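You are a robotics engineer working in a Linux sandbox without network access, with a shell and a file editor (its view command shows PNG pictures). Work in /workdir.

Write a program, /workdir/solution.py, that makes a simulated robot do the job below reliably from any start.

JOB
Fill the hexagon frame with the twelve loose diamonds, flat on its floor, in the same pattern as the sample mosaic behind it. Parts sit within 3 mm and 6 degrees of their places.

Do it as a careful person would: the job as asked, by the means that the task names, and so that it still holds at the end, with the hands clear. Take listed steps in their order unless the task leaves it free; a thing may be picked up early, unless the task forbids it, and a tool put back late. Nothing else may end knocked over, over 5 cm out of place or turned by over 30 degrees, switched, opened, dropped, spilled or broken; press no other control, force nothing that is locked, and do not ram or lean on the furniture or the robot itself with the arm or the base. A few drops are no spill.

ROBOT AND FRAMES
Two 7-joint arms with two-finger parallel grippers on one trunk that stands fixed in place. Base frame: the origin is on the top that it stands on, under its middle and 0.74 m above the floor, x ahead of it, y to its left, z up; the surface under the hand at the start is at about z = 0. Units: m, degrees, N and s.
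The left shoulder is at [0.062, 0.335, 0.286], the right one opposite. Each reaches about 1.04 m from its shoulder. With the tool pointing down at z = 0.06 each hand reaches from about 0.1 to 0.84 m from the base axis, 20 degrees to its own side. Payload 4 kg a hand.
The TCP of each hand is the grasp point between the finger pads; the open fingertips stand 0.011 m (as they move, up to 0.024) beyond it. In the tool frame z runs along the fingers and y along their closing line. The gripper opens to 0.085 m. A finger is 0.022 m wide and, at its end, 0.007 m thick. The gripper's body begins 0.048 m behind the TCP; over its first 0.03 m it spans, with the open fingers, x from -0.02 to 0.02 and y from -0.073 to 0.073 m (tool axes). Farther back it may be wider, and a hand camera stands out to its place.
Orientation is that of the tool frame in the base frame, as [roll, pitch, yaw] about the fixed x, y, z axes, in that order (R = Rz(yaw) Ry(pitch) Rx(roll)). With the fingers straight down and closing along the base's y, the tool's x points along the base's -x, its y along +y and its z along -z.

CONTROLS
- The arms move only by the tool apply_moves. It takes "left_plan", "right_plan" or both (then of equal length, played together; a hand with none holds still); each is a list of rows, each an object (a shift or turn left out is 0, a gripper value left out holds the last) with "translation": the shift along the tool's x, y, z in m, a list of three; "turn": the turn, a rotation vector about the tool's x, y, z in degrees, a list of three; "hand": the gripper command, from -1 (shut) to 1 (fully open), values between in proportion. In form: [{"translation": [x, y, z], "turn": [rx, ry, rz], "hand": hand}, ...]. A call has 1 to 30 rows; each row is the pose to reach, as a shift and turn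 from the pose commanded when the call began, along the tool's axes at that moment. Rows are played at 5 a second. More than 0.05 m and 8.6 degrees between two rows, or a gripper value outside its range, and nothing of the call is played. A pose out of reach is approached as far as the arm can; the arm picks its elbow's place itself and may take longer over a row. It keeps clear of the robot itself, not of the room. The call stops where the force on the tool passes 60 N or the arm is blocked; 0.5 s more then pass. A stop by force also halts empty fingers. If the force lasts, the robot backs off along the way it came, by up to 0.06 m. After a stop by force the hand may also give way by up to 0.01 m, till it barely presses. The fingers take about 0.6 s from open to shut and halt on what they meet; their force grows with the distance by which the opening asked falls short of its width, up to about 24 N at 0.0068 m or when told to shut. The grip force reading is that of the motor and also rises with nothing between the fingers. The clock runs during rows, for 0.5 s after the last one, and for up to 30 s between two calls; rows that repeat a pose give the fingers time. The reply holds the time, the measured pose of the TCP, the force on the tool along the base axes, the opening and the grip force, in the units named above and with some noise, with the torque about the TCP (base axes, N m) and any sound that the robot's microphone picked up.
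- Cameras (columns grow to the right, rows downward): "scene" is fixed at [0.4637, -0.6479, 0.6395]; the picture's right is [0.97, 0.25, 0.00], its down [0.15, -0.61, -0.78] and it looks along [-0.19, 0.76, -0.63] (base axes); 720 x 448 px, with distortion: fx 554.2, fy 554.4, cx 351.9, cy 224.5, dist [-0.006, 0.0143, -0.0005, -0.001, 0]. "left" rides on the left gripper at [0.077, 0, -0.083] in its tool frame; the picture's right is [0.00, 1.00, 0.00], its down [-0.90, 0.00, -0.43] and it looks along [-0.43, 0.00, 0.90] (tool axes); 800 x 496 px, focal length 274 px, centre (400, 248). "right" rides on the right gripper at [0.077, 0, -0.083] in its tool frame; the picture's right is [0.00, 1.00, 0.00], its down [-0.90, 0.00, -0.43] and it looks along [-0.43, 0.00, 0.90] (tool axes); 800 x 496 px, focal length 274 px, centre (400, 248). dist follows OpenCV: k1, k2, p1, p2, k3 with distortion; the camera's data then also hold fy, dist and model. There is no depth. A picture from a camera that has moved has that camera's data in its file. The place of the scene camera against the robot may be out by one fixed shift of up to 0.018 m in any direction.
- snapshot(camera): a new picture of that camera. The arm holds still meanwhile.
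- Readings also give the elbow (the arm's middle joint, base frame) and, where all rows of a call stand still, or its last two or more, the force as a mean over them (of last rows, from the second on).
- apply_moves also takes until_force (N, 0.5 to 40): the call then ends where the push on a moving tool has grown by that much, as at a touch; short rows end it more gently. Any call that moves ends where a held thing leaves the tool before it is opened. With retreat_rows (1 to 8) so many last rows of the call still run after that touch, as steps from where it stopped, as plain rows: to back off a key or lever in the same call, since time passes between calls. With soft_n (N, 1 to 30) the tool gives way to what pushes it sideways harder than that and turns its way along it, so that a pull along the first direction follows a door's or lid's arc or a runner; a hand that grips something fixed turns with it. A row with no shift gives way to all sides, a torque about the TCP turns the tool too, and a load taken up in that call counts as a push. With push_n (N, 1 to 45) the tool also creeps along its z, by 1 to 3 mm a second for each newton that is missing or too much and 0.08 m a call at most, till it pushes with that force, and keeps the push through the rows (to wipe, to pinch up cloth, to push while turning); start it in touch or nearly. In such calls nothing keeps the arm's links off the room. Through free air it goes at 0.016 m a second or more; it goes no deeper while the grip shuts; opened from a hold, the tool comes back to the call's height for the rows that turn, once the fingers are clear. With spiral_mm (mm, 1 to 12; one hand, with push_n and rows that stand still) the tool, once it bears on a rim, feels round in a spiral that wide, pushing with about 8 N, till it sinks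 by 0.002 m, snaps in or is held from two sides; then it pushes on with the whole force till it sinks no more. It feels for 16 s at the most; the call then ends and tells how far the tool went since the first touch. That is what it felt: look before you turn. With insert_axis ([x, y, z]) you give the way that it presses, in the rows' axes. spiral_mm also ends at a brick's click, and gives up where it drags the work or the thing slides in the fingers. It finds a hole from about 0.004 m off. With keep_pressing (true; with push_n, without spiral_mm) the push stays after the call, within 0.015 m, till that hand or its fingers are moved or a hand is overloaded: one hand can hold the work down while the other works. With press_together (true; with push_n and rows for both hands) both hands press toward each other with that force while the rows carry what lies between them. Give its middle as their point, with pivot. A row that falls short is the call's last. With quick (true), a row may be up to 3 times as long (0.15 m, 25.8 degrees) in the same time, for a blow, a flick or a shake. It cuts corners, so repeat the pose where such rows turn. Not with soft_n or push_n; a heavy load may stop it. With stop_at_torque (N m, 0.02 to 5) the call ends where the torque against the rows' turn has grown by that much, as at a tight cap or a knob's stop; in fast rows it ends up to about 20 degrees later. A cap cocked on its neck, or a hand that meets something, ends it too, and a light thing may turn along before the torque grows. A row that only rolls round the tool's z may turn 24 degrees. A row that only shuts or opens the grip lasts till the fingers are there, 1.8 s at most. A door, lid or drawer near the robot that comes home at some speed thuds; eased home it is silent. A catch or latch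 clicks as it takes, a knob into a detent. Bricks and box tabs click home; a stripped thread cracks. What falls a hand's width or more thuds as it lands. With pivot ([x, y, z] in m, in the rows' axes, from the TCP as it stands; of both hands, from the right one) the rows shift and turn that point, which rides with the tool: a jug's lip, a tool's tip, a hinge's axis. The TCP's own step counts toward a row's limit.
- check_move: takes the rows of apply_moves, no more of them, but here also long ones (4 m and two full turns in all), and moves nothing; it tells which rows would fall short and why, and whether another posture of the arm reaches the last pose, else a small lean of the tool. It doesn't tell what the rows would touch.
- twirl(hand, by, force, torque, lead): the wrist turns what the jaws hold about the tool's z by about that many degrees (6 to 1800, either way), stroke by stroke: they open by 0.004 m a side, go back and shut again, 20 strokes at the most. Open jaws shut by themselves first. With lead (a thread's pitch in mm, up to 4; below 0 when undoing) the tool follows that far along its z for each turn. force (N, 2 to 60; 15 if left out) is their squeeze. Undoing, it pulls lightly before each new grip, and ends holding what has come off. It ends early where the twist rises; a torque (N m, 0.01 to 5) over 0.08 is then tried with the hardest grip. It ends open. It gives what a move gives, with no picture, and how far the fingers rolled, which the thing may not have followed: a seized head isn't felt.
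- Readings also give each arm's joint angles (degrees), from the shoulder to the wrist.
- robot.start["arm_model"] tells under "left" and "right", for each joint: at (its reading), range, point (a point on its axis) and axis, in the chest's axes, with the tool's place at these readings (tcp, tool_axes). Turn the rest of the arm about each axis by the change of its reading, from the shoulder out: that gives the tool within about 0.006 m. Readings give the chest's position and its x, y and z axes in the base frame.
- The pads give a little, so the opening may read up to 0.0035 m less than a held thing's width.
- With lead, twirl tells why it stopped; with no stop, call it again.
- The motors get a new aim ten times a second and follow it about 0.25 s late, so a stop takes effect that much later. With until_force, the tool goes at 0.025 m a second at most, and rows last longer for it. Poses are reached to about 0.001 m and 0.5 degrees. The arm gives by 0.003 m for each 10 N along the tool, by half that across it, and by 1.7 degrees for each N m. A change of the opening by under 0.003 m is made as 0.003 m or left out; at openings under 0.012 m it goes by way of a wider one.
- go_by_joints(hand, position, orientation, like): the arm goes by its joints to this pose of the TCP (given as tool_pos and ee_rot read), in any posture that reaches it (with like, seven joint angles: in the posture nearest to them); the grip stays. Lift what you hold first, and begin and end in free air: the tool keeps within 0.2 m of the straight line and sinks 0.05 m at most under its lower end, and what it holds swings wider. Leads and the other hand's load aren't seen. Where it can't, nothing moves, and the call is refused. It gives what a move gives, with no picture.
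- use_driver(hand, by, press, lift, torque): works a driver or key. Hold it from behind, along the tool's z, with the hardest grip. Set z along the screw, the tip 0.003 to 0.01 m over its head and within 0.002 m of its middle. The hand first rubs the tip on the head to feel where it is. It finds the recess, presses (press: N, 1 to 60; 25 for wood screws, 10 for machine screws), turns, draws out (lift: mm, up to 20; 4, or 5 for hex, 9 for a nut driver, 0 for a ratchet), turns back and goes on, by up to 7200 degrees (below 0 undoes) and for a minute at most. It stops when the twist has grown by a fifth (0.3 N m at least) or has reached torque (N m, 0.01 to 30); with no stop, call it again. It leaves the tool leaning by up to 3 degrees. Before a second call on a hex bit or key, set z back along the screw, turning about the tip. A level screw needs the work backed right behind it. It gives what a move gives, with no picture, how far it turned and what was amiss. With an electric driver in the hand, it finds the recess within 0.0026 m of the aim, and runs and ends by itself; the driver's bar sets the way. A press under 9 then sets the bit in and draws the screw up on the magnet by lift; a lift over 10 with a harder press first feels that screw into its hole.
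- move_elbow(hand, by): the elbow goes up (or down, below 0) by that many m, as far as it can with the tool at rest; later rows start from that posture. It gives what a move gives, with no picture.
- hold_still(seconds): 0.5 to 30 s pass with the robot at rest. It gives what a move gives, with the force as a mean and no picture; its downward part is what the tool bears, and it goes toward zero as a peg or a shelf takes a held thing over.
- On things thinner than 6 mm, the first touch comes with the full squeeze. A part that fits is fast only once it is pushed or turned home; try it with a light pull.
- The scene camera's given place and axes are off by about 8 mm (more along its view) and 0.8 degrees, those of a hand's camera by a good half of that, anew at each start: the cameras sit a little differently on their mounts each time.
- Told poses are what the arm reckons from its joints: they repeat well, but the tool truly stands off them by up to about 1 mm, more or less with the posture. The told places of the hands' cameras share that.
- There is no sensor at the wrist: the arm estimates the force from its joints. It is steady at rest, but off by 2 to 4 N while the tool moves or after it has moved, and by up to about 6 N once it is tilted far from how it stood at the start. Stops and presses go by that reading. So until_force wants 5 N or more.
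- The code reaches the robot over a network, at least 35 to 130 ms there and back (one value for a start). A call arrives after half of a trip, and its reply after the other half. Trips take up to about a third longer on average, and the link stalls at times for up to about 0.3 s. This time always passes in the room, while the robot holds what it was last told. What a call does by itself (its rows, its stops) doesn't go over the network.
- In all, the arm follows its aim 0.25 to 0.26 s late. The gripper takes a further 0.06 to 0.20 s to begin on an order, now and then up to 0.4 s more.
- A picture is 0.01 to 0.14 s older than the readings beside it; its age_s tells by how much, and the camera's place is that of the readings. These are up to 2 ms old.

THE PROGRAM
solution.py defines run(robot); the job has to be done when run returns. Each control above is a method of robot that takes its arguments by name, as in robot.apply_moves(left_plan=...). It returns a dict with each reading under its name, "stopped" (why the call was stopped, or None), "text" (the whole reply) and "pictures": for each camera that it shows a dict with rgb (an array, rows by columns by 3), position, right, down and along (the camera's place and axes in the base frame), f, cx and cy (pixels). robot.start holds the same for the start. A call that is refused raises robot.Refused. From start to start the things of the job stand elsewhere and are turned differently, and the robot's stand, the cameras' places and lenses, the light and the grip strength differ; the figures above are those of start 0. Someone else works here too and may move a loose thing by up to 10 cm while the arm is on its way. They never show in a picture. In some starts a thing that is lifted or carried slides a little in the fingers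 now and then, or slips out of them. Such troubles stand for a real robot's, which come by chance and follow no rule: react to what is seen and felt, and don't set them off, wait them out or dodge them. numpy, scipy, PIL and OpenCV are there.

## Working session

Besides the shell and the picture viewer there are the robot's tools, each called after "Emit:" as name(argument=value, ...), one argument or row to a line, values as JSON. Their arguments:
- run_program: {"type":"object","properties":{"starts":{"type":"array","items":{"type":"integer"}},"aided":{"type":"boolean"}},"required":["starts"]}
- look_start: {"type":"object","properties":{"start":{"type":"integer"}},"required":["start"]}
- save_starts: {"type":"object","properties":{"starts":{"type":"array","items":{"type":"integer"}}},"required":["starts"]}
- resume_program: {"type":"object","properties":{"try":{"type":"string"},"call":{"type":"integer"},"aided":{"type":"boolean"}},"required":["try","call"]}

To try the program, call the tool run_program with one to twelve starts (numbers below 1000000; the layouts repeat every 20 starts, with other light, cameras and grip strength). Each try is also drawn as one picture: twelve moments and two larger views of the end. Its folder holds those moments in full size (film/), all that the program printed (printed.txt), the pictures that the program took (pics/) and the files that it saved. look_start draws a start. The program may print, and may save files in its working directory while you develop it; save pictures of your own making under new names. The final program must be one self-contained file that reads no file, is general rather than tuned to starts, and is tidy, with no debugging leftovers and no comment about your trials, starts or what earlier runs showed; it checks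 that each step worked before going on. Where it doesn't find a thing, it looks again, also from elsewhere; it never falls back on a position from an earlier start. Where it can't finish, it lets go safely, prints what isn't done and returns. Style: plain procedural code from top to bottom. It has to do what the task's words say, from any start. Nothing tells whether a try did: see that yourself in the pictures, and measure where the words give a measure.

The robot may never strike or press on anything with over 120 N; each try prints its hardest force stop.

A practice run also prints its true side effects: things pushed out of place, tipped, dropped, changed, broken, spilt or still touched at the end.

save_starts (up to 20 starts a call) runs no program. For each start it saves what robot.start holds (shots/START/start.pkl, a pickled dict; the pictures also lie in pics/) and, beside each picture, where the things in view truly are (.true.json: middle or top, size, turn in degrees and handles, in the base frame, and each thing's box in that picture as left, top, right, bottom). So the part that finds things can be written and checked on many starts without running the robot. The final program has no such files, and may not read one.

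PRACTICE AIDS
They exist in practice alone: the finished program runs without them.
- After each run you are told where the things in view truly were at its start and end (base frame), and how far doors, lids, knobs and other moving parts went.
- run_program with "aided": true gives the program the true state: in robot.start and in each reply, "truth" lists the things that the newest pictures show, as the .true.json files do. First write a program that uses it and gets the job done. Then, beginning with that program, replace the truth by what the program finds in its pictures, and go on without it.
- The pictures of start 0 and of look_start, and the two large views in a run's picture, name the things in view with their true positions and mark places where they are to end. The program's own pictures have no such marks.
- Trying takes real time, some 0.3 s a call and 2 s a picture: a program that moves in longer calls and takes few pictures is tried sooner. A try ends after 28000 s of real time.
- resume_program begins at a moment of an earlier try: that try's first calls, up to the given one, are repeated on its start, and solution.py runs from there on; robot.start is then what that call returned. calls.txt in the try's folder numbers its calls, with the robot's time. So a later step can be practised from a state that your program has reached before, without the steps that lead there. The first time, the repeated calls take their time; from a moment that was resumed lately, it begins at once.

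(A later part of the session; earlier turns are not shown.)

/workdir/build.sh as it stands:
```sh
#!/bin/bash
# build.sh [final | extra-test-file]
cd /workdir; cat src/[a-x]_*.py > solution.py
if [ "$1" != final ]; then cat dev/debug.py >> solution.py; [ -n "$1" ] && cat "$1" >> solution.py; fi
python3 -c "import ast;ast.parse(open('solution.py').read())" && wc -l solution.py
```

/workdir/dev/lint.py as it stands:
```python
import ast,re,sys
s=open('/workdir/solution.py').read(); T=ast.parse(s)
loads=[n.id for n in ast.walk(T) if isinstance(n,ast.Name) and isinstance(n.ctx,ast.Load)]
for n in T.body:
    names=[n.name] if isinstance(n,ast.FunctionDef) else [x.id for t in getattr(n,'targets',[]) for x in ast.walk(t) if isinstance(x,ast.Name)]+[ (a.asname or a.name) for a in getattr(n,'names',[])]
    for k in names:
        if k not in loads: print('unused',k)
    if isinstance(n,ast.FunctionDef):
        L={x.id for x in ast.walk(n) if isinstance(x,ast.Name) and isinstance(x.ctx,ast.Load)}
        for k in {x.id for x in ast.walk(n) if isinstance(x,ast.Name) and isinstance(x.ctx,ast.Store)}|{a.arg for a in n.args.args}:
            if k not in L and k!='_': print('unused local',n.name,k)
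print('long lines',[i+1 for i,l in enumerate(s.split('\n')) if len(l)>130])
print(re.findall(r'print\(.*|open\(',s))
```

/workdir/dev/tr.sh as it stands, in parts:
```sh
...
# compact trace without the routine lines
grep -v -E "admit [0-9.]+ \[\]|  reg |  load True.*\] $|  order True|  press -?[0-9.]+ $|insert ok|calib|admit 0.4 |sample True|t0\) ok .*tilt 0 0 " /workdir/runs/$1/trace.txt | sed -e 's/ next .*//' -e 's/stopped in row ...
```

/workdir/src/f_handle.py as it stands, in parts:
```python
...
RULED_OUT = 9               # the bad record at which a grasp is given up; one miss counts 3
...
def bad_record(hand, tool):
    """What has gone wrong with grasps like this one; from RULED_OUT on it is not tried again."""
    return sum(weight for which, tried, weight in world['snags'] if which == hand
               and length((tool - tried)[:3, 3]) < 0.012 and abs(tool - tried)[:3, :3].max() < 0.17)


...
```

Emit:
run_program(
  starts=[125,131,132,133,134,136],
)

```text
start 125: the program ran to its end; ended at 945 s after 609 calls; force stops 0; side effects: none; picture: runs/020_start125/film.png
truly, at the start (base frame, m): beige diamond middle [0.135, 0.107, 0.008], turned -68.0 degrees; beige diamond middle [0.273, -0.282, 0.008], turned -69.0 degrees; beige diamond middle [0.301, 0.258, 0.008], turned -101.0 degrees; beige diamond middle [0.217, 0.283, 0.008], turned 114.0 degrees; gold diamond middle [0.278, -0.141, 0.013], turned -105.0 degrees; gold diamond middle [0.419, -0.118, 0.013], turned -115.0 degrees; gold diamond middle [0.354, 0.168, 0.013], turned -87.0 degrees; gold diamond middle [0.377, -0.268, 0.013], turned -75.0 degrees; black diamond middle [0.382, 0.276, 0.017], turned -122.0 degrees; black diamond middle [0.093, -0.114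, 0.017], turned -119.0 degrees; black diamond middle [0.17, -0.149, 0.017], turned -117.0 degrees; black diamond middle [0.284, 0.151, 0.017], turned -104.0 degrees; sample mosaic middle [0.494, 0.029, 0.068], turned -77.0 degrees; hexagon frame middle [0.285, -0.002, 0.011], turned -90.0 degrees; teal t-shirt middle [0.328, 0.612, 0.032], its own corners (two of the hem, then the upper outer ends) [[0.303, 0.584, 0.002], [0.313, 0.643, 0.001], [0.298, 0.702, 0.001], [0.372, 0.567, 0.001]], the middle of its top edge [0.343, 0.635, 0.061], 19% lying open
truly, at the end (base frame, m): beige diamond middle [0.24, -0.028, 0.018], turned -60.0 degrees; beige diamond middle [0.27, 0.024, 0.018], turned -59.0 degrees; beige diamond middle [0.3, -0.028, 0.018], turned 120.0 degrees; beige diamond middle [0.33, 0.024, 0.018], turned 121.0 degrees; gold diamond middle [0.315, -0.002, 0.023], turned 0.0 degrees; gold diamond middle [0.285, -0.053, 0.023], turned 180.0 degrees; gold diamond middle [0.285, 0.049, 0.023], turned 179.0 degrees; gold diamond middle [0.256, -0.002, 0.023], turned 0.0 degrees; black diamond middle [0.33, -0.027, 0.027], turned -120.0 degrees; black diamond middle [0.301, 0.024, 0.027], turned -120.0 degrees; black diamond middle [0.271, -0.028, 0.027], turned -120.0 degrees; black diamond middle [0.241, 0.024, 0.027], turned 60.0 degrees; hexagon frame middle [0.285, -0.002, 0.011], turned -90.0 degrees; sample mosaic middle [0.494, 0.029, 0.068], turned -77.0 degrees; stamp holder middle [0.275, -0.622, 0.041], turned -90.0 degrees; letter s block middle [0.225, -0.482, 0.015], turned 5.0 degrees
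The mosaic is complete.
cpu 123 pics 147 {'FAILED': 1, 'SLID': 3, 'left the tool': 1, 'stock': 12, 'SEEK': 0, 'bring_in': 1, 'order False': 0, 'HIGH': 0}

start 131: the program ran to its end; ended at 1103 s after 697 calls; force stops 0; side effects: none; picture: runs/020_start131/film.png
truly, at the start (base frame, m): beige diamond middle [0.145, 0.048, 0.008], turned -95.0 degrees; beige diamond middle [0.302, -0.283, 0.008], turned -86.0 degrees; beige diamond middle [0.223, 0.171, 0.008], turned -73.0 degrees; beige diamond middle [0.37, 0.276, 0.008], turned 6.0 degrees; gold diamond middle [0.318, -0.139, 0.013], turned -113.0 degrees; gold diamond middle [0.407, -0.155, 0.013], turned -139.0 degrees; gold diamond middle [0.462, 0.134, 0.013], turned -69.0 degrees; gold diamond middle [0.421, -0.236, 0.013], turned -93.0 degrees; black diamond middle [0.531, 0.184, 0.017], turned -74.0 degrees; black diamond middle [0.142, -0.222, 0.017], turned -73.0 degrees; black diamond middle [0.234, -0.157, 0.017], turned -23.0 degrees; black diamond middle [0.326, 0.143, 0.017], turned -105.0 degrees; hexagon frame middle [0.335, -0.002, 0.011], turned -90.0 degrees; sample mosaic middle [0.567, -0.047, 0.068], turned -66.0 degrees; teal t-shirt middle [0.378, 0.612, 0.032], its own corners (two of the hem, then the upper outer ends) [[0.353, 0.584, 0.002], [0.363, 0.643, 0.001], [0.348, 0.702, 0.001], [0.422, 0.567, 0.001]], the middle of its top edge [0.393, 0.635, 0.061], 19% lying open
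truly, at the end (base frame, m): beige diamond middle [0.38, 0.024, 0.018], turned -60.0 degrees; beige diamond middle [0.32, 0.024, 0.018], turned -60.0 degrees; beige diamond middle [0.351, -0.027, 0.018], turned 120.0 degrees; beige diamond middle [0.291, -0.026, 0.018], turned -60.0 degrees; gold diamond middle [0.365, -0.001, 0.023], turned -180.0 degrees; gold diamond middle [0.336, -0.053, 0.023], turned 180.0 degrees; gold diamond middle [0.336, 0.05, 0.023], turned 0.0 degrees; gold diamond middle [0.306, -0.002, 0.023], turned 0.0 degrees; black diamond middle [0.321, -0.027, 0.027], turned -120.0 degrees; black diamond middle [0.291, 0.024, 0.027], turned -119.0 degrees; black diamond middle [0.35, 0.024, 0.027], turned -120.0 degrees; black diamond middle [0.38, -0.027, 0.027], turned -120.0 degrees; hexagon frame middle [0.335, -0.002, 0.011], turned -90.0 degrees; sample mosaic middle [0.567, -0.047, 0.068], turned -66.0 degrees; stamp holder middle [0.325, -0.622, 0.041], turned -90.0 degrees
The mosaic is complete.
cpu 200 pics 172 {'FAILED': 2, 'SLID': 5, 'left the tool': 2, 'stock': 16, 'SEEK': 0, 'bring_in': 1, 'order False': 0, 'HIGH': 0}

start 132: the program ran to its end; ended at 986 s after 634 calls; force stops 0; side effects: none; picture: runs/020_start132/film.png
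truly, at the start (base frame, m): beige diamond middle [0.132, 0.123, 0.008], turned -60.0 degrees; beige diamond middle [0.266, -0.179, 0.008], turned -103.0 degrees; beige diamond middle [0.254, 0.193, 0.008], turned -43.0 degrees; beige diamond middle [0.18, 0.209, 0.008], turned -86.0 degrees; gold diamond middle [0.469, 0.028, 0.013], turned -74.0 degrees; gold diamond middle [0.331, -0.101, 0.013], turned -94.0 degrees; gold diamond middle [0.419, 0.219, 0.013], turned -74.0 degrees; gold diamond middle [0.488, -0.163, 0.013], turned -59.0 degrees; black diamond middle [0.462, 0.299, 0.017], turned -105.0 degrees; black diamond middle [0.147, -0.144, 0.017], turned -66.0 degrees; black diamond middle [0.155, 0.024, 0.017], turned -69.0 degrees; black diamond middle [0.335, 0.198, 0.017], turned -111.0 degrees; hexagon frame middle [0.335, 0.048, 0.011], turned -90.0 degrees; teal t-shirt middle [0.378, 0.661, 0.032], its own corners (two of the hem, then the upper outer ends) [[0.353, 0.634, 0.002], [0.363, 0.693, 0.001], [0.348, 0.752, 0.001], [0.422, 0.617, 0.001]], the middle of its top edge [0.393, 0.685, 0.061], 19% lying open; sample mosaic middle [0.612, 0.045, 0.068], turned -75.0 degrees; letter e block middle [0.335, -0.362, 0.015], turned -96.0 degrees
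truly, at the end (base frame, m): beige diamond middle [0.38, 0.074, 0.018], turned -60.0 degrees; beige diamond middle [0.291, 0.023, 0.018], turned -61.0 degrees; beige diamond middle [0.351, 0.023, 0.018], turned -60.0 degrees; beige diamond middle [0.321, 0.073, 0.018], turned -60.0 degrees; gold diamond middle [0.335, 0.1, 0.023], turned 0.0 degrees; gold diamond middle [0.336, -0.003, 0.023], turned -180.0 degrees; gold diamond middle [0.305, 0.048, 0.023], turned 0.0 degrees; gold diamond middle [0.366, 0.049, 0.023], turned 180.0 degrees; black diamond middle [0.38, 0.023, 0.027], turned -120.0 degrees; black diamond middle [0.321, 0.022, 0.027], turned -120.0 degrees; black diamond middle [0.351, 0.074, 0.027], turned -120.0 degrees; black diamond middle [0.291, 0.074, 0.027], turned 60.0 degrees; hexagon frame middle [0.335, 0.048, 0.011], turned -90.0 degrees; sample mosaic middle [0.612, 0.045, 0.068], turned -75.0 degrees; stamp holder middle [0.325, -0.572, 0.041], turned -90.0 degrees
The mosaic is complete.
cpu 285 pics 155 {'FAILED': 0, 'SLID': 4, 'left the tool': 1, 'stock': 13, 'SEEK': 0, 'bring_in': 1, 'order False': 0, 'HIGH': 0}

start 133: the program ran to its end; ended at 813 s after 532 calls; force stops 0; side effects: none; picture: runs/020_start133/film.png
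truly, at the start (base frame, m): beige diamond middle [0.204, 0.179, 0.008], turned -68.0 degrees; beige diamond middle [0.22, -0.163, 0.008], turned -66.0 degrees; beige diamond middle [0.355, 0.309, 0.008], turned 83.0 degrees; beige diamond middle [0.231, 0.33, 0.008], turned 12.0 degrees; gold diamond middle [0.329, -0.109, 0.013], turned -88.0 degrees; gold diamond middle [0.466, -0.046, 0.013], turned -93.0 degrees; gold diamond middle [0.422, 0.215, 0.013], turned -38.0 degrees; gold diamond middle [0.445, -0.207, 0.013], turned -101.0 degrees; black diamond middle [0.416, 0.296, 0.017], turned -88.0 degrees; black diamond middle [0.129, -0.143, 0.017], turned -87.0 degrees; black diamond middle [0.196, -0.065, 0.017], turned -124.0 degrees; black diamond middle [0.335, 0.186, 0.017], turned -120.0 degrees; hexagon frame middle [0.335, 0.048, 0.011], turned -90.0 degrees; teal t-shirt middle [0.378, 0.661, 0.032], its own corners (two of the hem, then the upper outer ends) [[0.353, 0.634, 0.002], [0.363, 0.693, 0.001], [0.348, 0.752, 0.001], [0.422, 0.617, 0.001]], the middle of its top edge [0.393, 0.685, 0.061], 19% lying open; sample mosaic middle [0.576, 0.177, 0.068], turned -61.0 degrees
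truly, at the end (base frame, m): beige diamond middle [0.38, 0.074, 0.018], turned -60.0 degrees; beige diamond middle [0.291, 0.022, 0.018], turned -60.0 degrees; beige diamond middle [0.351, 0.022, 0.018], turned 121.0 degrees; beige diamond middle [0.321, 0.075, 0.018], turned 120.0 degrees; gold diamond middle [0.307, 0.049, 0.023], turned 0.0 degrees; gold diamond middle [0.336, -0.004, 0.023], turned 0.0 degrees; gold diamond middle [0.336, 0.1, 0.023], turned 0.0 degrees; gold diamond middle [0.365, 0.048, 0.023], turned 0.0 degrees; black diamond middle [0.322, 0.022, 0.027], turned -120.0 degrees; black diamond middle [0.351, 0.074, 0.027], turned -120.0 degrees; black diamond middle [0.292, 0.074, 0.027], turned 60.0 degrees; black diamond middle [0.38, 0.023, 0.027], turned -120.0 degrees; hexagon frame middle [0.335, 0.048, 0.011], turned -90.0 degrees; sample mosaic middle [0.576, 0.177, 0.068], turned -61.0 degrees; stamp holder middle [0.325, -0.572, 0.041], turned -90.0 degrees
The mosaic is complete.
cpu 122 pics 126 {'FAILED': 0, 'SLID': 0, 'left the tool': 0, 'stock': 9, 'SEEK': 0, 'bring_in': 3, 'order False': 0, 'HIGH': 0}

start 134: the program ran to its end; ended at 857 s after 582 calls; force stops 0; side effects: none; picture: runs/020_start134/film.png
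truly, at the start (base frame, m): beige diamond middle [0.104, 0.076, 0.008], turned 40.0 degrees; beige diamond middle [0.34, -0.216, 0.008], turned -69.0 degrees; beige diamond middle [0.278, 0.188, 0.008], turned -86.0 degrees; beige diamond middle [0.191, 0.287, 0.008], turned -86.0 degrees; gold diamond middle [0.334, -0.086, 0.013], turned 12.0 degrees; gold diamond middle [0.458, -0.047, 0.013], turned -111.0 degrees; gold diamond middle [0.439, 0.207, 0.013], turned 60.0 degrees; gold diamond middle [0.419, -0.221, 0.013], turned -122.0 degrees; black diamond middle [0.433, 0.297, 0.017], turned -78.0 degrees; black diamond middle [0.19, -0.058, 0.017], turned -65.0 degrees; black diamond middle [0.256, -0.139, 0.017], turned -104.0 degrees; black diamond middle [0.345, 0.202, 0.017], turned -92.0 degrees; hexagon frame middle [0.335, 0.048, 0.011], turned -90.0 degrees; teal t-shirt middle [0.378, 0.661, 0.032], its own corners (two of the hem, then the upper outer ends) [[0.353, 0.634, 0.002], [0.363, 0.693, 0.001], [0.348, 0.752, 0.001], [0.422, 0.617, 0.001]], the middle of its top edge [0.393, 0.685, 0.061], 19% lying open; sample mosaic middle [0.6, -0.028, 0.068], turned -117.0 degrees
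truly, at the end (base frame, m): beige diamond middle [0.32, 0.075, 0.018], turned 120.0 degrees; beige diamond middle [0.291, 0.023, 0.018], turned -60.0 degrees; beige diamond middle [0.351, 0.023, 0.018], turned -60.0 degrees; beige diamond middle [0.38, 0.074, 0.018], turned -60.0 degrees; gold diamond middle [0.366, 0.049, 0.023], turned 0.0 degrees; gold diamond middle [0.305, 0.048, 0.023], turned 0.0 degrees; gold diamond middle [0.336, 0.1, 0.023], turned 0.0 degrees; gold diamond middle [0.336, -0.003, 0.023], turned -180.0 degrees; black diamond middle [0.292, 0.074, 0.027], turned -119.0 degrees; black diamond middle [0.321, 0.023, 0.027], turned -120.0 degrees; black diamond middle [0.35, 0.074, 0.027], turned -120.0 degrees; black diamond middle [0.38, 0.024, 0.027], turned -120.0 degrees; hexagon frame middle [0.335, 0.048, 0.011], turned -90.0 degrees; sample mosaic middle [0.6, -0.028, 0.068], turned -117.0 degrees; stamp holder middle [0.325, -0.572, 0.041], turned -90.0 degrees
The mosaic is complete.
cpu 120 pics 147 {'FAILED': 2, 'SLID': 1, 'left the tool': 2, 'stock': 12, 'SEEK': 0, 'bring_in': 1, 'order False': 0, 'HIGH': 0}

start 136: the program ran to its end; ended at 806 s after 511 calls; force stops 0; side effects: none; picture: runs/020_start136/film.png
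truly, at the start (base frame, m): beige diamond middle [0.139, 0.168, 0.008], turned -53.0 degrees; beige diamond middle [0.368, -0.103, 0.008], turned -66.0 degrees; beige diamond middle [0.272, 0.352, 0.008], turned -102.0 degrees; beige diamond middle [0.183, 0.329, 0.008], turned -80.0 degrees; gold diamond middle [0.189, -0.066, 0.013], turned -98.0 degrees; gold diamond middle [0.299, -0.05, 0.013], turned -102.0 degrees; gold diamond middle [0.362, 0.231, 0.013], turned 90.0 degrees; gold diamond middle [0.443, -0.114, 0.013], turned -76.0 degrees; black diamond middle [0.378, 0.312, 0.017], turned -88.0 degrees; black diamond middle [0.126, -0.03, 0.017], turned -114.0 degrees; black diamond middle [0.113, 0.078, 0.017], turned -87.0 degrees; black diamond middle [0.281, 0.24, 0.017], turned -106.0 degrees; sample mosaic middle [0.522, 0.113, 0.068], turned -115.0 degrees; hexagon frame middle [0.285, 0.098, 0.011], turned -90.0 degrees; teal t-shirt middle [0.328, 0.712, 0.032], its own corners (two of the hem, then the upper outer ends) [[0.302, 0.684, 0.002], [0.313, 0.743, 0.001], [0.298, 0.802, 0.001], [0.372, 0.667, 0.001]], the middle of its top edge [0.343, 0.735, 0.061], 19% lying open; letter e block middle [0.285, -0.312, 0.015], turned -96.0 degrees
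truly, at the end (base frame, m): beige diamond middle [0.241, 0.074, 0.018], turned -60.0 degrees; beige diamond middle [0.301, 0.073, 0.018], turned -59.0 degrees; beige diamond middle [0.33, 0.125, 0.018], turned -60.0 degrees; beige diamond middle [0.271, 0.124, 0.018], turned -60.0 degrees; gold diamond middle [0.285, 0.047, 0.023], turned 180.0 degrees; gold diamond middle [0.315, 0.098, 0.023], turned -179.0 degrees; gold diamond middle [0.285, 0.15, 0.023], turned -180.0 degrees; gold diamond middle [0.255, 0.099, 0.023], turned 0.0 degrees; black diamond middle [0.241, 0.124, 0.027], turned -120.0 degrees; black diamond middle [0.27, 0.073, 0.027], turned -120.0 degrees; black diamond middle [0.3, 0.124, 0.027], turned -120.0 degrees; black diamond middle [0.33, 0.073, 0.027], turned -119.0 degrees; hexagon frame middle [0.285, 0.098, 0.011], turned -90.0 degrees; sample mosaic middle [0.522, 0.113, 0.068], turned -115.0 degrees; teal t-shirt middle [0.328, 0.712, 0.032], its own corners (two of the hem, then the upper outer ends) [[0.302, 0.684, 0.002], [0.313, 0.743, 0.001], [0.298, 0.802, 0.001], [0.372, 0.667, 0.001]], the middle of its top edge [0.343, 0.735, 0.061], 19% lying open
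The mosaic is complete.
cpu 233 pics 122 {'FAILED': 0, 'SLID': 1, 'left the tool': 0, 'stock': 9, 'SEEK': 0, 'bring_in': 2, 'order False': 0, 'HIGH': 0}
```

```bash
cd /workdir; for r in 125 131 132 134; do echo == $r; grep -E "FAILED|SLID|left the tool|short" runs/020_start$r/trace.txt | sed 's/stopped in row//' | cut -c1-170; done
```

```text
== 125
[206s #33]   short left [270.18  23.75  80.9 ] at [ 276.22 -264.87   80.6 ]  4 (left hand): the held thing left the tool; the comman [0.1, 0.1, 0.7] 0.0 [ 65  56 -12  59 
[206s #33] insert FAILED [   6.02 -288.64   41.7 ] [0.1, 0.1, 0.7]
[610s #97]   load True [-0.64 -0.05  5.41] [ 0.05 -0.01 -0.29] SLID
[674s #105]   load True [-0.92  0.2   2.26] [ 0.02 -0.07 -0.12] SLID
[871s #135]   load True [-2.01  0.    3.36] [-0.05 -0.01 -0.13] SLID
== 131
[131s #21]   short right [474.35  70.05  79.63] at [391.7 -13.1  79.9]  8 (right hand): the held thing left the tool; the comma [0.0, 0.5, 0.8] 0.0 [  3  40 -37 118   5  
[408s #66]   load True [-1.56  0.4   2.44] [ 0.11  2.88 -0.39] SLID
[546s #83]   load True [ 1.68  0.6  -1.31] [0.01 2.8  0.22] SLID
[587s #90]   load True [0.57 0.43 2.97] [ 0.   -0.01 -0.14] SLID
[759s #117]   short right [364.99  -1.67  89.1 ] at [ 421.3 -178.1   88.9]  7 (right hand): the held thing left the tool; the comma [0.2, -2.2, 0.7] 0.0 [ 33  30  14 115 
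[759s #117] insert FAILED [  56.3  -176.17   41.8 ] [0.2, -2.2, 0.7]
[854s #132]   load True [-1.35  0.02  3.4 ] [ 0.02 -0.02  0.17] SLID
[892s #139]   load True [-0.52  0.29  3.85] [ 0.07 -0.03  0.06] SLID
[916s #142] pick right black(326.1,142.3,17.0 y75 t0) FAILED ['bl0.85/0.8', 'bl0.04/0.2'] gap 0.0472 0.0469 tilt 0 0 resid 0 roll 196 194
== 132
[709s #113]   load True [-0.6   0.14  5.12] [ 0.03 -0.01 -0.23] SLID
[740s #117]   short left [463.23  87.49  89.1 ] at [457.11  58.25  89.4 ]  15 (left hand): the held thing left the tool; the comma [0.6, -0.9, 0.4] 0.0 [59 48  0 94 45 64
[806s #124]   load True [-1.47 -0.06  2.6 ] [ 0.   -0.01  0.13] SLID
[841s #131]   load True [-1.35 -0.14  2.15] [-0.01  2.4   0.14] SLID
[919s #143]   load True [0.59 0.24 1.84] [-0.03  6.69  0.21] SLID
== 134
[93s #16]   load True [0.37 0.08 3.35] [ 0.02 -0.01  0.04] SLID
[326s #55]   short right [379.75  73.66  80.1 ] at [259.2 232.4  81.2]  7 (right hand): the held thing left the tool; the comma [1.1, -0.3, -0.9] 0.0 [68 51 -5 70  5 59 -
[326s #55] insert FAILED [-120.6   158.82   43.1 ] [1.1, -0.3, -0.9]
[432s #72]   short right [474.64 107.77  28.57] at [474.5 107.6  32.4]  7 (right hand): the force on the tool changed by as muc [0.1, -0.3, 1.2] 0.0287 [ 52  56  12  70 -
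[795s #135]   short left [290.47  73.44  98.7 ] at [398.58 198.02  98.7 ]  8 (left hand): the held thing left the tool; the comman [-0.5, -0.6, 0.2] 0.0 [ 41  27  27 120 
[795s #135] insert FAILED [108.11 124.85  42.  ] [-0.5, -0.6, 0.2]
```

```bash
cd /workdir; python3 - <<'E'
p='src/f_handle.py'; s=open(p).read()
old='"""What has gone wrong with grasps like this one; from RULED_OUT on it is not tried again."""'
assert old in s
s=s.replace(old,'"""What has gone wrong in tool poses like this one; from RULED_OUT on such a grasp is given up."""')
open(p,'w').write(s)
E
./build.sh final && python3 dev/lint.py && cp solution.py dev/final_v2.py; grep -n -i -E "open\(|pickle|truth|debug|start [0-9]" solution.py
```

```text
1461 solution.py
long lines []
["print(f'The robot refused {control}: {refusal}')", "print('The mosaic is complete.' if trouble is None else f'Not done: {trouble}.')"]
```

Emit:
run_program(
  starts=[135,137,138,139,140,141,142,143,144,145],
)

```text
start 135: the program ran to its end; ended at 652 s after 431 calls; force stops 0; side effects: none; picture: runs/021_start135/film.png
truly, at the start (base frame, m): beige diamond middle [0.141, 0.206, 0.008], turned 136.0 degrees; beige diamond middle [0.281, -0.054, 0.008], turned -60.0 degrees; beige diamond middle [0.337, 0.362, 0.008], turned -76.0 degrees; beige diamond middle [0.152, 0.287, 0.008], turned -111.0 degrees; gold diamond middle [0.211, -0.026, 0.013], turned -83.0 degrees; gold diamond middle [0.378, -0.047, 0.013], turned -128.0 degrees; gold diamond middle [0.425, 0.24, 0.013], turned -59.0 degrees; gold diamond middle [0.474, -0.075, 0.013], turned -124.0 degrees; black diamond middle [0.407, 0.333, 0.017], turned -129.0 degrees; black diamond middle [0.193, -0.11, 0.017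], turned -1.0 degrees; black diamond middle [0.194, 0.069, 0.017], turned -131.0 degrees; black diamond middle [0.341, 0.243, 0.017], turned -112.0 degrees; teal t-shirt middle [0.378, 0.711, 0.032], its own corners (two of the hem, then the upper outer ends) [[0.353, 0.684, 0.002], [0.363, 0.743, 0.001], [0.348, 0.802, 0.001], [0.422, 0.667, 0.001]], the middle of its top edge [0.393, 0.735, 0.061], 19% lying open; hexagon frame middle [0.335, 0.098, 0.011], turned -90.0 degrees; sample mosaic middle [0.581, 0.22, 0.068], turned -125.0 degrees; letter e block middle [0.335, -0.312, 0.015], turned -96.0 degrees
truly, at the end (base frame, m): beige diamond middle [0.38, 0.124, 0.018], turned 120.0 degrees; beige diamond middle [0.35, 0.073, 0.018], turned -60.0 degrees; beige diamond middle [0.291, 0.072, 0.018], turned -60.0 degrees; beige diamond middle [0.32, 0.124, 0.018], turned -60.0 degrees; gold diamond middle [0.306, 0.097, 0.023], turned 0.0 degrees; gold diamond middle [0.365, 0.098, 0.023], turned -180.0 degrees; gold diamond middle [0.335, 0.149, 0.023], turned 0.0 degrees; gold diamond middle [0.336, 0.047, 0.023], turned 180.0 degrees; black diamond middle [0.32, 0.072, 0.027], turned -120.0 degrees; black diamond middle [0.291, 0.123, 0.027], turned 60.0 degrees; black diamond middle [0.379, 0.072, 0.027], turned -120.0 degrees; black diamond middle [0.35, 0.123, 0.027], turned -120.0 degrees; hexagon frame middle [0.335, 0.098, 0.011], turned -90.0 degrees; sample mosaic middle [0.581, 0.22, 0.068], turned -125.0 degrees; stamp holder middle [0.325, -0.522, 0.041], turned -90.0 degrees
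The mosaic is complete.

start 137: the program ran to its end; ended at 437 s after 298 calls; force stops 0; side effects: none; picture: runs/021_start137/film.png
truly, at the start (base frame, m): beige diamond middle [0.111, 0.082, 0.008], turned -85.0 degrees; beige diamond middle [0.272, -0.184, 0.008], turned 87.0 degrees; beige diamond middle [0.289, 0.276, 0.008], turned 65.0 degrees; beige diamond middle [0.167, 0.266, 0.008], turned -123.0 degrees; gold diamond middle [0.21, -0.166, 0.013], turned -107.0 degrees; gold diamond middle [0.341, -0.138, 0.013], turned -143.0 degrees; gold diamond middle [0.356, 0.146, 0.013], turned -69.0 degrees; gold diamond middle [0.448, -0.246, 0.013], turned -67.0 degrees; black diamond middle [0.46, 0.199, 0.017], turned -118.0 degrees; black diamond middle [0.143, -0.208, 0.017], turned -94.0 degrees; black diamond middle [0.128, -0.061, 0.017], turned -70.0 degrees; black diamond middle [0.282, 0.142, 0.017], turned -110.0 degrees; sample mosaic middle [0.545, -0.037, 0.068], turned -73.0 degrees; hexagon frame middle [0.285, -0.002, 0.011], turned -90.0 degrees; teal t-shirt middle [0.328, 0.612, 0.032], its own corners (two of the hem, then the upper outer ends) [[0.303, 0.584, 0.002], [0.313, 0.643, 0.001], [0.298, 0.702, 0.001], [0.372, 0.567, 0.001]], the middle of its top edge [0.343, 0.635, 0.061], 19% lying open; end stop middle [0.36, -0.447, 0.021], turned -90.0 degrees
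truly, at the end (base frame, m): beige diamond middle [0.33, 0.024, 0.018], turned -60.0 degrees; beige diamond middle [0.301, -0.028, 0.018], turned 120.0 degrees; beige diamond middle [0.241, -0.027, 0.018], turned 120.0 degrees; beige diamond middle [0.27, 0.024, 0.018], turned 121.0 degrees; gold diamond middle [0.285, 0.049, 0.023], turned 1.0 degrees; gold diamond middle [0.255, -0.002, 0.023], turned -179.0 degrees; gold diamond middle [0.285, -0.053, 0.023], turned 0.0 degrees; gold diamond middle [0.315, -0.002, 0.023], turned 0.0 degrees; black diamond middle [0.33, -0.027, 0.027], turned -119.0 degrees; black diamond middle [0.241, 0.024, 0.027], turned -119.0 degrees; black diamond middle [0.301, 0.024, 0.027], turned -120.0 degrees; black diamond middle [0.27, -0.028, 0.027], turned -119.0 degrees; hexagon frame middle [0.285, -0.002, 0.011], turned -90.0 degrees; sample mosaic middle [0.545, -0.037, 0.068], turned -73.0 degrees; stamp holder middle [0.275, -0.622, 0.041], turned -90.0 degrees; letter s block middle [0.225, -0.482, 0.015], turned 5.0 degrees
The mosaic is complete.

start 138: the program ran to its end; ended at 512 s after 327 calls; force stops 0; side effects: none; picture: runs/021_start138/film.png
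truly, at the start (base frame, m): beige diamond middle [0.145, 0.081, 0.008], turned -74.0 degrees; beige diamond middle [0.273, -0.162, 0.008], turned -77.0 degrees; beige diamond middle [0.427, 0.295, 0.008], turned -74.0 degrees; beige diamond middle [0.164, 0.223, 0.008], turned -114.0 degrees; gold diamond middle [0.349, -0.101, 0.013], turned -106.0 degrees; gold diamond middle [0.427, -0.086, 0.013], turned -137.0 degrees; gold diamond middle [0.469, 0.175, 0.013], turned -75.0 degrees; gold diamond middle [0.444, -0.173, 0.013], turned 3.0 degrees; black diamond middle [0.515, 0.283, 0.017], turned -130.0 degrees; black diamond middle [0.173, -0.106, 0.017], turned -79.0 degrees; black diamond middle [0.174, -0.002, 0.017], turned 20.0 degrees; black diamond middle [0.339, 0.183, 0.017], turned -112.0 degrees; sample mosaic middle [0.567, -0.011, 0.068], turned -85.0 degrees; hexagon frame middle [0.335, 0.048, 0.011], turned -90.0 degrees; teal t-shirt middle [0.378, 0.661, 0.032], its own corners (two of the hem, then the upper outer ends) [[0.353, 0.634, 0.002], [0.363, 0.693, 0.001], [0.348, 0.752, 0.001], [0.422, 0.617, 0.001]], the middle of its top edge [0.393, 0.685, 0.061], 19% lying open; letter e block middle [0.335, -0.362, 0.015], turned -96.0 degrees
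truly, at the end (base frame, m): beige diamond middle [0.351, 0.023, 0.018], turned -60.0 degrees; beige diamond middle [0.38, 0.074, 0.018], turned -60.0 degrees; beige diamond middle [0.291, 0.022, 0.018], turned -60.0 degrees; beige diamond middle [0.321, 0.074, 0.018], turned -60.0 degrees; gold diamond middle [0.306, 0.049, 0.023], turned 1.0 degrees; gold diamond middle [0.336, -0.003, 0.023], turned 180.0 degrees; gold diamond middle [0.336, 0.1, 0.023], turned 180.0 degrees; gold diamond middle [0.365, 0.049, 0.023], turned 0.0 degrees; black diamond middle [0.291, 0.073, 0.027], turned -120.0 degrees; black diamond middle [0.35, 0.074, 0.027], turned -120.0 degrees; black diamond middle [0.32, 0.023, 0.027], turned 60.0 degrees; black diamond middle [0.38, 0.022, 0.027], turned -120.0 degrees; hexagon frame middle [0.335, 0.048, 0.011], turned -90.0 degrees; sample mosaic middle [0.567, -0.011, 0.068], turned -85.0 degrees; stamp holder middle [0.325, -0.572, 0.041], turned -90.0 degrees
The mosaic is complete.

start 139: the program ran to its end; ended at 435 s after 298 calls; force stops 0; side effects: none; picture: runs/021_start139/film.png
truly, at the start (base frame, m): beige diamond middle [0.113, 0.079, 0.008], turned -49.0 degrees; beige diamond middle [0.353, -0.26, 0.008], turned -64.0 degrees; beige diamond middle [0.29, 0.252, 0.008], turned -96.0 degrees; beige diamond middle [0.173, 0.169, 0.008], turned -96.0 degrees; gold diamond middle [0.245, -0.15, 0.013], turned -109.0 degrees; gold diamond middle [0.332, -0.153, 0.013], turned -101.0 degrees; gold diamond middle [0.354, 0.132, 0.013], turned -169.0 degrees; gold diamond middle [0.462, -0.238, 0.013], turned -97.0 degrees; black diamond middle [0.39, 0.222, 0.017], turned -129.0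 degrees; black diamond middle [0.175, -0.261, 0.017], turned -120.0 degrees; black diamond middle [0.138, -0.11, 0.017], turned -102.0 degrees; black diamond middle [0.284, 0.145, 0.017], turned -105.0 degrees; sample mosaic middle [0.532, 0.036, 0.068], turned -70.0 degrees; hexagon frame middle [0.285, -0.002, 0.011], turned -90.0 degrees; end stop middle [0.36, -0.447, 0.021], turned -90.0 degrees; letter e block middle [0.285, -0.412, 0.015], turned -96.0 degrees
truly, at the end (base frame, m): beige diamond middle [0.33, 0.024, 0.018], turned -60.0 degrees; beige diamond middle [0.3, -0.027, 0.018], turned -60.0 degrees; beige diamond middle [0.24, -0.027, 0.018], turned -60.0 degrees; beige diamond middle [0.271, 0.024, 0.018], turned -60.0 degrees; gold diamond middle [0.286, 0.05, 0.023], turned -180.0 degrees; gold diamond middle [0.256, -0.001, 0.023], turned -180.0 degrees; gold diamond middle [0.285, -0.053, 0.023], turned 180.0 degrees; gold diamond middle [0.315, -0.001, 0.023], turned 1.0 degrees; black diamond middle [0.27, -0.026, 0.027], turned -120.0 degrees; black diamond middle [0.241, 0.025, 0.027], turned -120.0 degrees; black diamond middle [0.3, 0.024, 0.027], turned -120.0 degrees; black diamond middle [0.33, -0.027, 0.027], turned -120.0 degrees; hexagon frame middle [0.285, -0.002, 0.011], turned -90.0 degrees; sample mosaic middle [0.532, 0.036, 0.068], turned -70.0 degrees; stamp holder middle [0.275, -0.622, 0.041], turned -90.0 degrees; letter s block middle [0.225, -0.482, 0.015], turned 5.0 degrees
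The mosaic is complete.

start 140: the program ran to its end; ended at 484 s after 309 calls; force stops 0; side effects: none; picture: runs/021_start140/film.png
truly, at the start (base frame, m): beige diamond middle [0.117, 0.172, 0.008], turned -91.0 degrees; beige diamond middle [0.288, -0.21, 0.008], turned -61.0 degrees; beige diamond middle [0.352, 0.324, 0.008], turned -89.0 degrees; beige diamond middle [0.265, 0.336, 0.008], turned -70.0 degrees; gold diamond middle [0.263, -0.099, 0.013], turned 85.0 degrees; gold diamond middle [0.363, -0.089, 0.013], turned -114.0 degrees; gold diamond middle [0.351, 0.247, 0.013], turned -103.0 degrees; gold diamond middle [0.368, -0.222, 0.013], turned -110.0 degrees; black diamond middle [0.431, 0.268, 0.017], turned -109.0 degrees; black diamond middle [0.178, -0.228, 0.017], turned -86.0 degrees; black diamond middle [0.123, -0.056, 0.017], turned -120.0 degrees; black diamond middle [0.287, 0.185, 0.017], turned -103.0 degrees; sample mosaic middle [0.503, -0.001, 0.068], turned -102.0 degrees; teal t-shirt middle [0.328, 0.661, 0.032], its own corners (two of the hem, then the upper outer ends) [[0.303, 0.634, 0.002], [0.313, 0.693, 0.001], [0.298, 0.752, 0.001], [0.372, 0.617, 0.001]], the middle of its top edge [0.343, 0.685, 0.061], 19% lying open; hexagon frame middle [0.285, 0.048, 0.011], turned -90.0 degrees
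truly, at the end (base frame, m): beige diamond middle [0.271, 0.074, 0.018], turned -60.0 degrees; beige diamond middle [0.3, 0.022, 0.018], turned -60.0 degrees; beige diamond middle [0.242, 0.022, 0.018], turned -60.0 degrees; beige diamond middle [0.33, 0.074, 0.018], turned -60.0 degrees; gold diamond middle [0.256, 0.048, 0.023], turned 0.0 degrees; gold diamond middle [0.286, -0.003, 0.023], turned -180.0 degrees; gold diamond middle [0.285, 0.099, 0.023], turned -180.0 degrees; gold diamond middle [0.315, 0.048, 0.023], turned 0.0 degrees; black diamond middle [0.301, 0.073, 0.027], turned -120.0 degrees; black diamond middle [0.242, 0.074, 0.027], turned -120.0 degrees; black diamond middle [0.271, 0.023, 0.027], turned -120.0 degrees; black diamond middle [0.33, 0.022, 0.027], turned -120.0 degrees; hexagon frame middle [0.285, 0.048, 0.011], turned -90.0 degrees; sample mosaic middle [0.503, -0.001, 0.068], turned -102.0 degrees; stamp holder middle [0.275, -0.572, 0.041], turned -90.0 degrees
The mosaic is complete.

start 141: the program ran to its end; ended at 438 s after 297 calls; force stops 0; side effects: none; picture: runs/021_start141/film.png
truly, at the start (base frame, m): beige diamond middle [0.248, 0.146, 0.008], turned 105.0 degrees; beige diamond middle [0.296, -0.271, 0.008], turned -50.0 degrees; beige diamond middle [0.34, 0.249, 0.008], turned -80.0 degrees; beige diamond middle [0.279, 0.279, 0.008], turned -91.0 degrees; gold diamond middle [0.247, -0.15, 0.013], turned -103.0 degrees; gold diamond middle [0.384, -0.136, 0.013], turned 4.0 degrees; gold diamond middle [0.395, 0.149, 0.013], turned -70.0 degrees; gold diamond middle [0.395, -0.209, 0.013], turned -17.0 degrees; black diamond middle [0.451, 0.236, 0.017], turned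 146.0 degrees; black diamond middle [0.174, -0.247, 0.017], turned -76.0 degrees; black diamond middle [0.135, -0.089, 0.017], turned -105.0 degrees; black diamond middle [0.155, 0.091, 0.017], turned -92.0 degrees; hexagon frame middle [0.285, -0.002, 0.011], turned -90.0 degrees; sample mosaic middle [0.549, -0.024, 0.068], turned -95.0 degrees; teal t-shirt middle [0.328, 0.612, 0.032], its own corners (two of the hem, then the upper outer ends) [[0.303, 0.584, 0.002], [0.313, 0.643, 0.001], [0.298, 0.702, 0.001], [0.372, 0.567, 0.001]], the middle of its top edge [0.343, 0.635, 0.061], 19% lying open
truly, at the end (base frame, m): beige diamond middle [0.3, -0.028, 0.018], turned 120.0 degrees; beige diamond middle [0.27, 0.024, 0.018], turned -60.0 degrees; beige diamond middle [0.241, -0.027, 0.018], turned -60.0 degrees; beige diamond middle [0.329, 0.024, 0.018], turned -60.0 degrees; gold diamond middle [0.285, 0.05, 0.023], turned -180.0 degrees; gold diamond middle [0.256, -0.001, 0.023], turned 0.0 degrees; gold diamond middle [0.285, -0.053, 0.023], turned 0.0 degrees; gold diamond middle [0.314, -0.002, 0.023], turned 0.0 degrees; black diamond middle [0.27, -0.027, 0.027], turned -120.0 degrees; black diamond middle [0.241, 0.024, 0.027], turned -120.0 degrees; black diamond middle [0.3, 0.025, 0.027], turned -120.0 degrees; black diamond middle [0.33, -0.026, 0.027], turned -120.0 degrees; hexagon frame middle [0.285, -0.002, 0.011], turned -90.0 degrees; sample mosaic middle [0.549, -0.024, 0.068], turned -95.0 degrees; stamp holder middle [0.275, -0.622, 0.041], turned -90.0 degrees; letter s block middle [0.225, -0.482, 0.015], turned 5.0 degrees
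The mosaic is complete.

start 142: the program ran to its end; ended at 462 s after 321 calls; force stops 0; side effects: none; picture: runs/021_start142/film.png
truly, at the start (base frame, m): beige diamond middle [0.17, 0.123, 0.008], turned -82.0 degrees; beige diamond middle [0.366, -0.269, 0.008], turned -59.0 degrees; beige diamond middle [0.301, 0.276, 0.008], turned -52.0 degrees; beige diamond middle [0.089, 0.171, 0.008], turned -86.0 degrees; gold diamond middle [0.412, -0.063, 0.013], turned -124.0 degrees; gold diamond middle [0.394, -0.164, 0.013], turned -109.0 degrees; gold diamond middle [0.359, 0.186, 0.013], turned -76.0 degrees; gold diamond middle [0.229, -0.285, 0.013], turned -97.0 degrees; black diamond middle [0.435, 0.163, 0.017], turned -76.0 degrees; black diamond middle [0.117, -0.112, 0.017], turned -61.0 degrees; black diamond middle [0.218, -0.133, 0.017], turned -110.0 degrees; black diamond middle [0.291, 0.141, 0.017], turned -100.0 degrees; sample mosaic middle [0.553, -0.015, 0.068], turned -102.0 degrees; hexagon frame middle [0.285, -0.002, 0.011], turned -90.0 degrees; teal t-shirt middle [0.328, 0.611, 0.032], its own corners (two of the hem, then the upper outer ends) [[0.303, 0.584, 0.002], [0.313, 0.643, 0.001], [0.298, 0.702, 0.001], [0.372, 0.567, 0.001]], the middle of its top edge [0.343, 0.635, 0.061], 19% lying open
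truly, at the end (base frame, m): beige diamond middle [0.33, 0.024, 0.018], turned -60.0 degrees; beige diamond middle [0.3, -0.027, 0.018], turned -60.0 degrees; beige diamond middle [0.241, -0.028, 0.018], turned -60.0 degrees; beige diamond middle [0.271, 0.024, 0.018], turned -60.0 degrees; gold diamond middle [0.285, -0.053, 0.023], turned -180.0 degrees; gold diamond middle [0.257, -0.002, 0.023], turned -180.0 degrees; gold diamond middle [0.315, -0.002, 0.023], turned 0.0 degrees; gold diamond middle [0.285, 0.049, 0.023], turned 0.0 degrees; black diamond middle [0.33, -0.027, 0.027], turned -120.0 degrees; black diamond middle [0.242, 0.023, 0.027], turned -121.0 degrees; black diamond middle [0.301, 0.024, 0.027], turned -120.0 degrees; black diamond middle [0.27, -0.028, 0.027], turned -120.0 degrees; hexagon frame middle [0.285, -0.002, 0.011], turned -90.0 degrees; sample mosaic middle [0.553, -0.015, 0.068], turned -102.0 degrees; stamp holder middle [0.275, -0.622, 0.041], turned -90.0 degrees; letter s block middle [0.225, -0.482, 0.015], turned 5.0 degrees
The mosaic is complete.

start 143: the program ran to its end; ended at 430 s after 299 calls; force stops 0; side effects: none; picture: runs/021_start143/film.png
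truly, at the start (base frame, m): beige diamond middle [0.163, 0.095, 0.008], turned -61.0 degrees; beige diamond middle [0.345, -0.179, 0.008], turned -77.0 degrees; beige diamond middle [0.288, 0.27, 0.008], turned -32.0 degrees; beige diamond middle [0.159, 0.231, 0.008], turned -83.0 degrees; gold diamond middle [0.24, -0.144, 0.013], turned -118.0 degrees; gold diamond middle [0.421, -0.119, 0.013], turned -6.0 degrees; gold diamond middle [0.389, 0.133, 0.013], turned -65.0 degrees; gold diamond middle [0.432, -0.199, 0.013], turned 159.0 degrees; black diamond middle [0.393, 0.248, 0.017], turned -91.0 degrees; black diamond middle [0.128, -0.194, 0.017], turned 28.0 degrees; black diamond middle [0.161, -0.103, 0.017], turned -71.0 degrees; black diamond middle [0.281, 0.146, 0.017], turned -102.0 degrees; sample mosaic middle [0.529, 0.063, 0.068], turned -72.0 degrees; hexagon frame middle [0.285, -0.002, 0.011], turned -90.0 degrees; teal t-shirt middle [0.328, 0.611, 0.032], its own corners (two of the hem, then the upper outer ends) [[0.303, 0.584, 0.002], [0.313, 0.643, 0.001], [0.298, 0.702, 0.001], [0.372, 0.567, 0.001]], the middle of its top edge [0.343, 0.635, 0.061], 19% lying open; end stop middle [0.36, -0.447, 0.021], turned -90.0 degrees
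truly, at the end (base frame, m): beige diamond middle [0.241, -0.028, 0.018], turned -60.0 degrees; beige diamond middle [0.299, -0.029, 0.018], turned -60.0 degrees; beige diamond middle [0.33, 0.024, 0.018], turned -60.0 degrees; beige diamond middle [0.27, 0.023, 0.018], turned -60.0 degrees; gold diamond middle [0.285, 0.049, 0.023], turned 180.0 degrees; gold diamond middle [0.314, -0.002, 0.023], turned 0.0 degrees; gold diamond middle [0.285, -0.054, 0.023], turned 0.0 degrees; gold diamond middle [0.255, -0.002, 0.023], turned -180.0 degrees; black diamond middle [0.27, -0.028, 0.027], turned -120.0 degrees; black diamond middle [0.241, 0.024, 0.027], turned 59.0 degrees; black diamond middle [0.3, 0.024, 0.027], turned -120.0 degrees; black diamond middle [0.329, -0.027, 0.027], turned -120.0 degrees; hexagon frame middle [0.285, -0.002, 0.011], turned -90.0 degrees; sample mosaic middle [0.529, 0.063, 0.068], turned -72.0 degrees; stamp holder middle [0.275, -0.622, 0.041], turned -90.0 degrees; letter s block middle [0.225, -0.482, 0.015], turned 5.0 degrees
The mosaic is complete.

start 144: the program ran to its end; ended at 453 s after 297 calls; force stops 0; side effects: none; picture: runs/021_start144/film.png
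truly, at the start (base frame, m): beige diamond middle [0.211, 0.116, 0.008], turned -91.0 degrees; beige diamond middle [0.419, -0.267, 0.008], turned -96.0 degrees; beige diamond middle [0.375, 0.236, 0.008], turned -41.0 degrees; beige diamond middle [0.215, 0.269, 0.008], turned 98.0 degrees; gold diamond middle [0.288, -0.141, 0.013], turned -86.0 degrees; gold diamond middle [0.343, -0.154, 0.013], turned -87.0 degrees; gold diamond middle [0.447, 0.137, 0.013], turned -86.0 degrees; gold diamond middle [0.438, -0.173, 0.013], turned -87.0 degrees; black diamond middle [0.477, 0.236, 0.017], turned -131.0 degrees; black diamond middle [0.192, -0.237, 0.017], turned 115.0 degrees; black diamond middle [0.179, -0.091, 0.017], turned -81.0 degrees; black diamond middle [0.335, 0.148, 0.017], turned -111.0 degrees; sample mosaic middle [0.584, -0.061, 0.068], turned -95.0 degrees; hexagon frame middle [0.335, -0.002, 0.011], turned -90.0 degrees; teal t-shirt middle [0.378, 0.612, 0.032], its own corners (two of the hem, then the upper outer ends) [[0.353, 0.584, 0.002], [0.363, 0.643, 0.001], [0.348, 0.702, 0.001], [0.422, 0.567, 0.001]], the middle of its top edge [0.393, 0.635, 0.061], 19% lying open; letter e block middle [0.335, -0.412, 0.015], turned -96.0 degrees
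truly, at the end (base frame, m): beige diamond middle [0.291, -0.027, 0.018], turned -60.0 degrees; beige diamond middle [0.351, -0.028, 0.018], turned -60.0 degrees; beige diamond middle [0.379, 0.024, 0.018], turned -60.0 degrees; beige diamond middle [0.32, 0.024, 0.018], turned 120.0 degrees; gold diamond middle [0.335, 0.05, 0.023], turned 180.0 degrees; gold diamond middle [0.305, -0.002, 0.023], turned 0.0 degrees; gold diamond middle [0.365, -0.002, 0.023], turned 180.0 degrees; gold diamond middle [0.335, -0.053, 0.023], turned 0.0 degrees; black diamond middle [0.35, 0.024, 0.027], turned -120.0 degrees; black diamond middle [0.291, 0.024, 0.027], turned 60.0 degrees; black diamond middle [0.322, -0.028, 0.027], turned -120.0 degrees; black diamond middle [0.38, -0.027, 0.027], turned -120.0 degrees; hexagon frame middle [0.335, -0.002, 0.011], turned -90.0 degrees; sample mosaic middle [0.584, -0.061, 0.068], turned -95.0 degrees; stamp holder middle [0.325, -0.622, 0.041], turned -90.0 degrees
The mosaic is complete.

start 145: the program ran to its end; ended at 456 s after 312 calls; force stops 0; side effects: none; picture: runs/021_start145/film.png
truly, at the start (base frame, m): beige diamond middle [0.135, 0.107, 0.008], turned -68.0 degrees; beige diamond middle [0.273, -0.282, 0.008], turned -69.0 degrees; beige diamond middle [0.301, 0.258, 0.008], turned -101.0 degrees; beige diamond middle [0.217, 0.283, 0.008], turned 114.0 degrees; gold diamond middle [0.278, -0.141, 0.013], turned -105.0 degrees; gold diamond middle [0.419, -0.118, 0.013], turned -115.0 degrees; gold diamond middle [0.354, 0.168, 0.013], turned -87.0 degrees; gold diamond middle [0.377, -0.268, 0.013], turned -75.0 degrees; black diamond middle [0.382, 0.276, 0.017],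 turned -122.0 degrees; black diamond middle [0.093, -0.114, 0.017], turned -119.0 degrees; black diamond middle [0.17, -0.149, 0.017], turned -117.0 degrees; black diamond middle [0.284, 0.151, 0.017], turned -104.0 degrees; sample mosaic middle [0.494, 0.029, 0.068], turned -77.0 degrees; hexagon frame middle [0.285, -0.002, 0.011], turned -90.0 degrees; teal t-shirt middle [0.328, 0.612, 0.032], its own corners (two of the hem, then the upper outer ends) [[0.303, 0.584, 0.002], [0.313, 0.643, 0.001], [0.298, 0.702, 0.001], [0.372, 0.567, 0.001]], the middle of its top edge [0.343, 0.635, 0.061], 19% lying open
truly, at the end (base frame, m): beige diamond middle [0.241, -0.028, 0.018], turned -60.0 degrees; beige diamond middle [0.271, 0.024, 0.018], turned -60.0 degrees; beige diamond middle [0.3, -0.027, 0.018], turned -60.0 degrees; beige diamond middle [0.33, 0.024, 0.018], turned 120.0 degrees; gold diamond middle [0.255, -0.002, 0.023], turned -180.0 degrees; gold diamond middle [0.286, -0.053, 0.023], turned -180.0 degrees; gold diamond middle [0.316, -0.002, 0.023], turned -180.0 degrees; gold diamond middle [0.286, 0.05, 0.023], turned 0.0 degrees; black diamond middle [0.329, -0.028, 0.027], turned -120.0 degrees; black diamond middle [0.241, 0.024, 0.027], turned -120.0 degrees; black diamond middle [0.301, 0.023, 0.027], turned -120.0 degrees; black diamond middle [0.271, -0.027, 0.027], turned -120.0 degrees; hexagon frame middle [0.285, -0.002, 0.011], turned -90.0 degrees; sample mosaic middle [0.494, 0.029, 0.068], turned -77.0 degrees; stamp holder middle [0.275, -0.622, 0.041], turned -90.0 degrees; letter s block middle [0.225, -0.482, 0.015], turned 5.0 degrees
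The mosaic is complete.
```

```bash
cd /workdir; cmp solution.py dev/final_v2.py && echo same; head -3 runs/021_start135/calls.txt | cut -c1-200; for r in 135 137 138 139 140 141 142 143 144 145; do echo "$r snaps $(grep -c snapshot runs/021_start$r/calls.txt) left-tool $(grep -c -i 'left the tool' runs/021_start$r/calls.txt) $(ls runs/021_start$r/pics/*.png | sed -e 's/.*_//' -e 's/.png//' | uniq -c | tr -s ' \n' ' ')"; done
```

```text
same
1 1.4 s apply_moves
2 12.2 s go_by_joints
3 17.1 s apply_moves
135 snaps 104 left-tool 0  1 left 1 right 1 scene 12 right 21 left 43 right 28 left 
137 snaps 71 left-tool 0  1 left 1 right 1 scene 41 right 30 left 
138 snaps 77 left-tool 0  1 left 1 right 1 scene 23 right 14 left 32 right 8 left 
139 snaps 71 left-tool 0  1 left 1 right 1 scene 57 right 14 left 
140 snaps 71 left-tool 0  1 left 1 right 1 scene 17 right 10 left 32 right 12 left 
141 snaps 71 left-tool 0  1 left 1 right 1 scene 57 right 14 left 
142 snaps 77 left-tool 0  1 left 1 right 1 scene 47 right 30 left 
143 snaps 71 left-tool 0  1 left 1 right 1 scene 57 right 14 left 
144 snaps 71 left-tool 0  1 left 1 right 1 scene 53 right 18 left 
145 snaps 75 left-tool 0  1 left 1 right 1 scene 25 right 50 left 
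```

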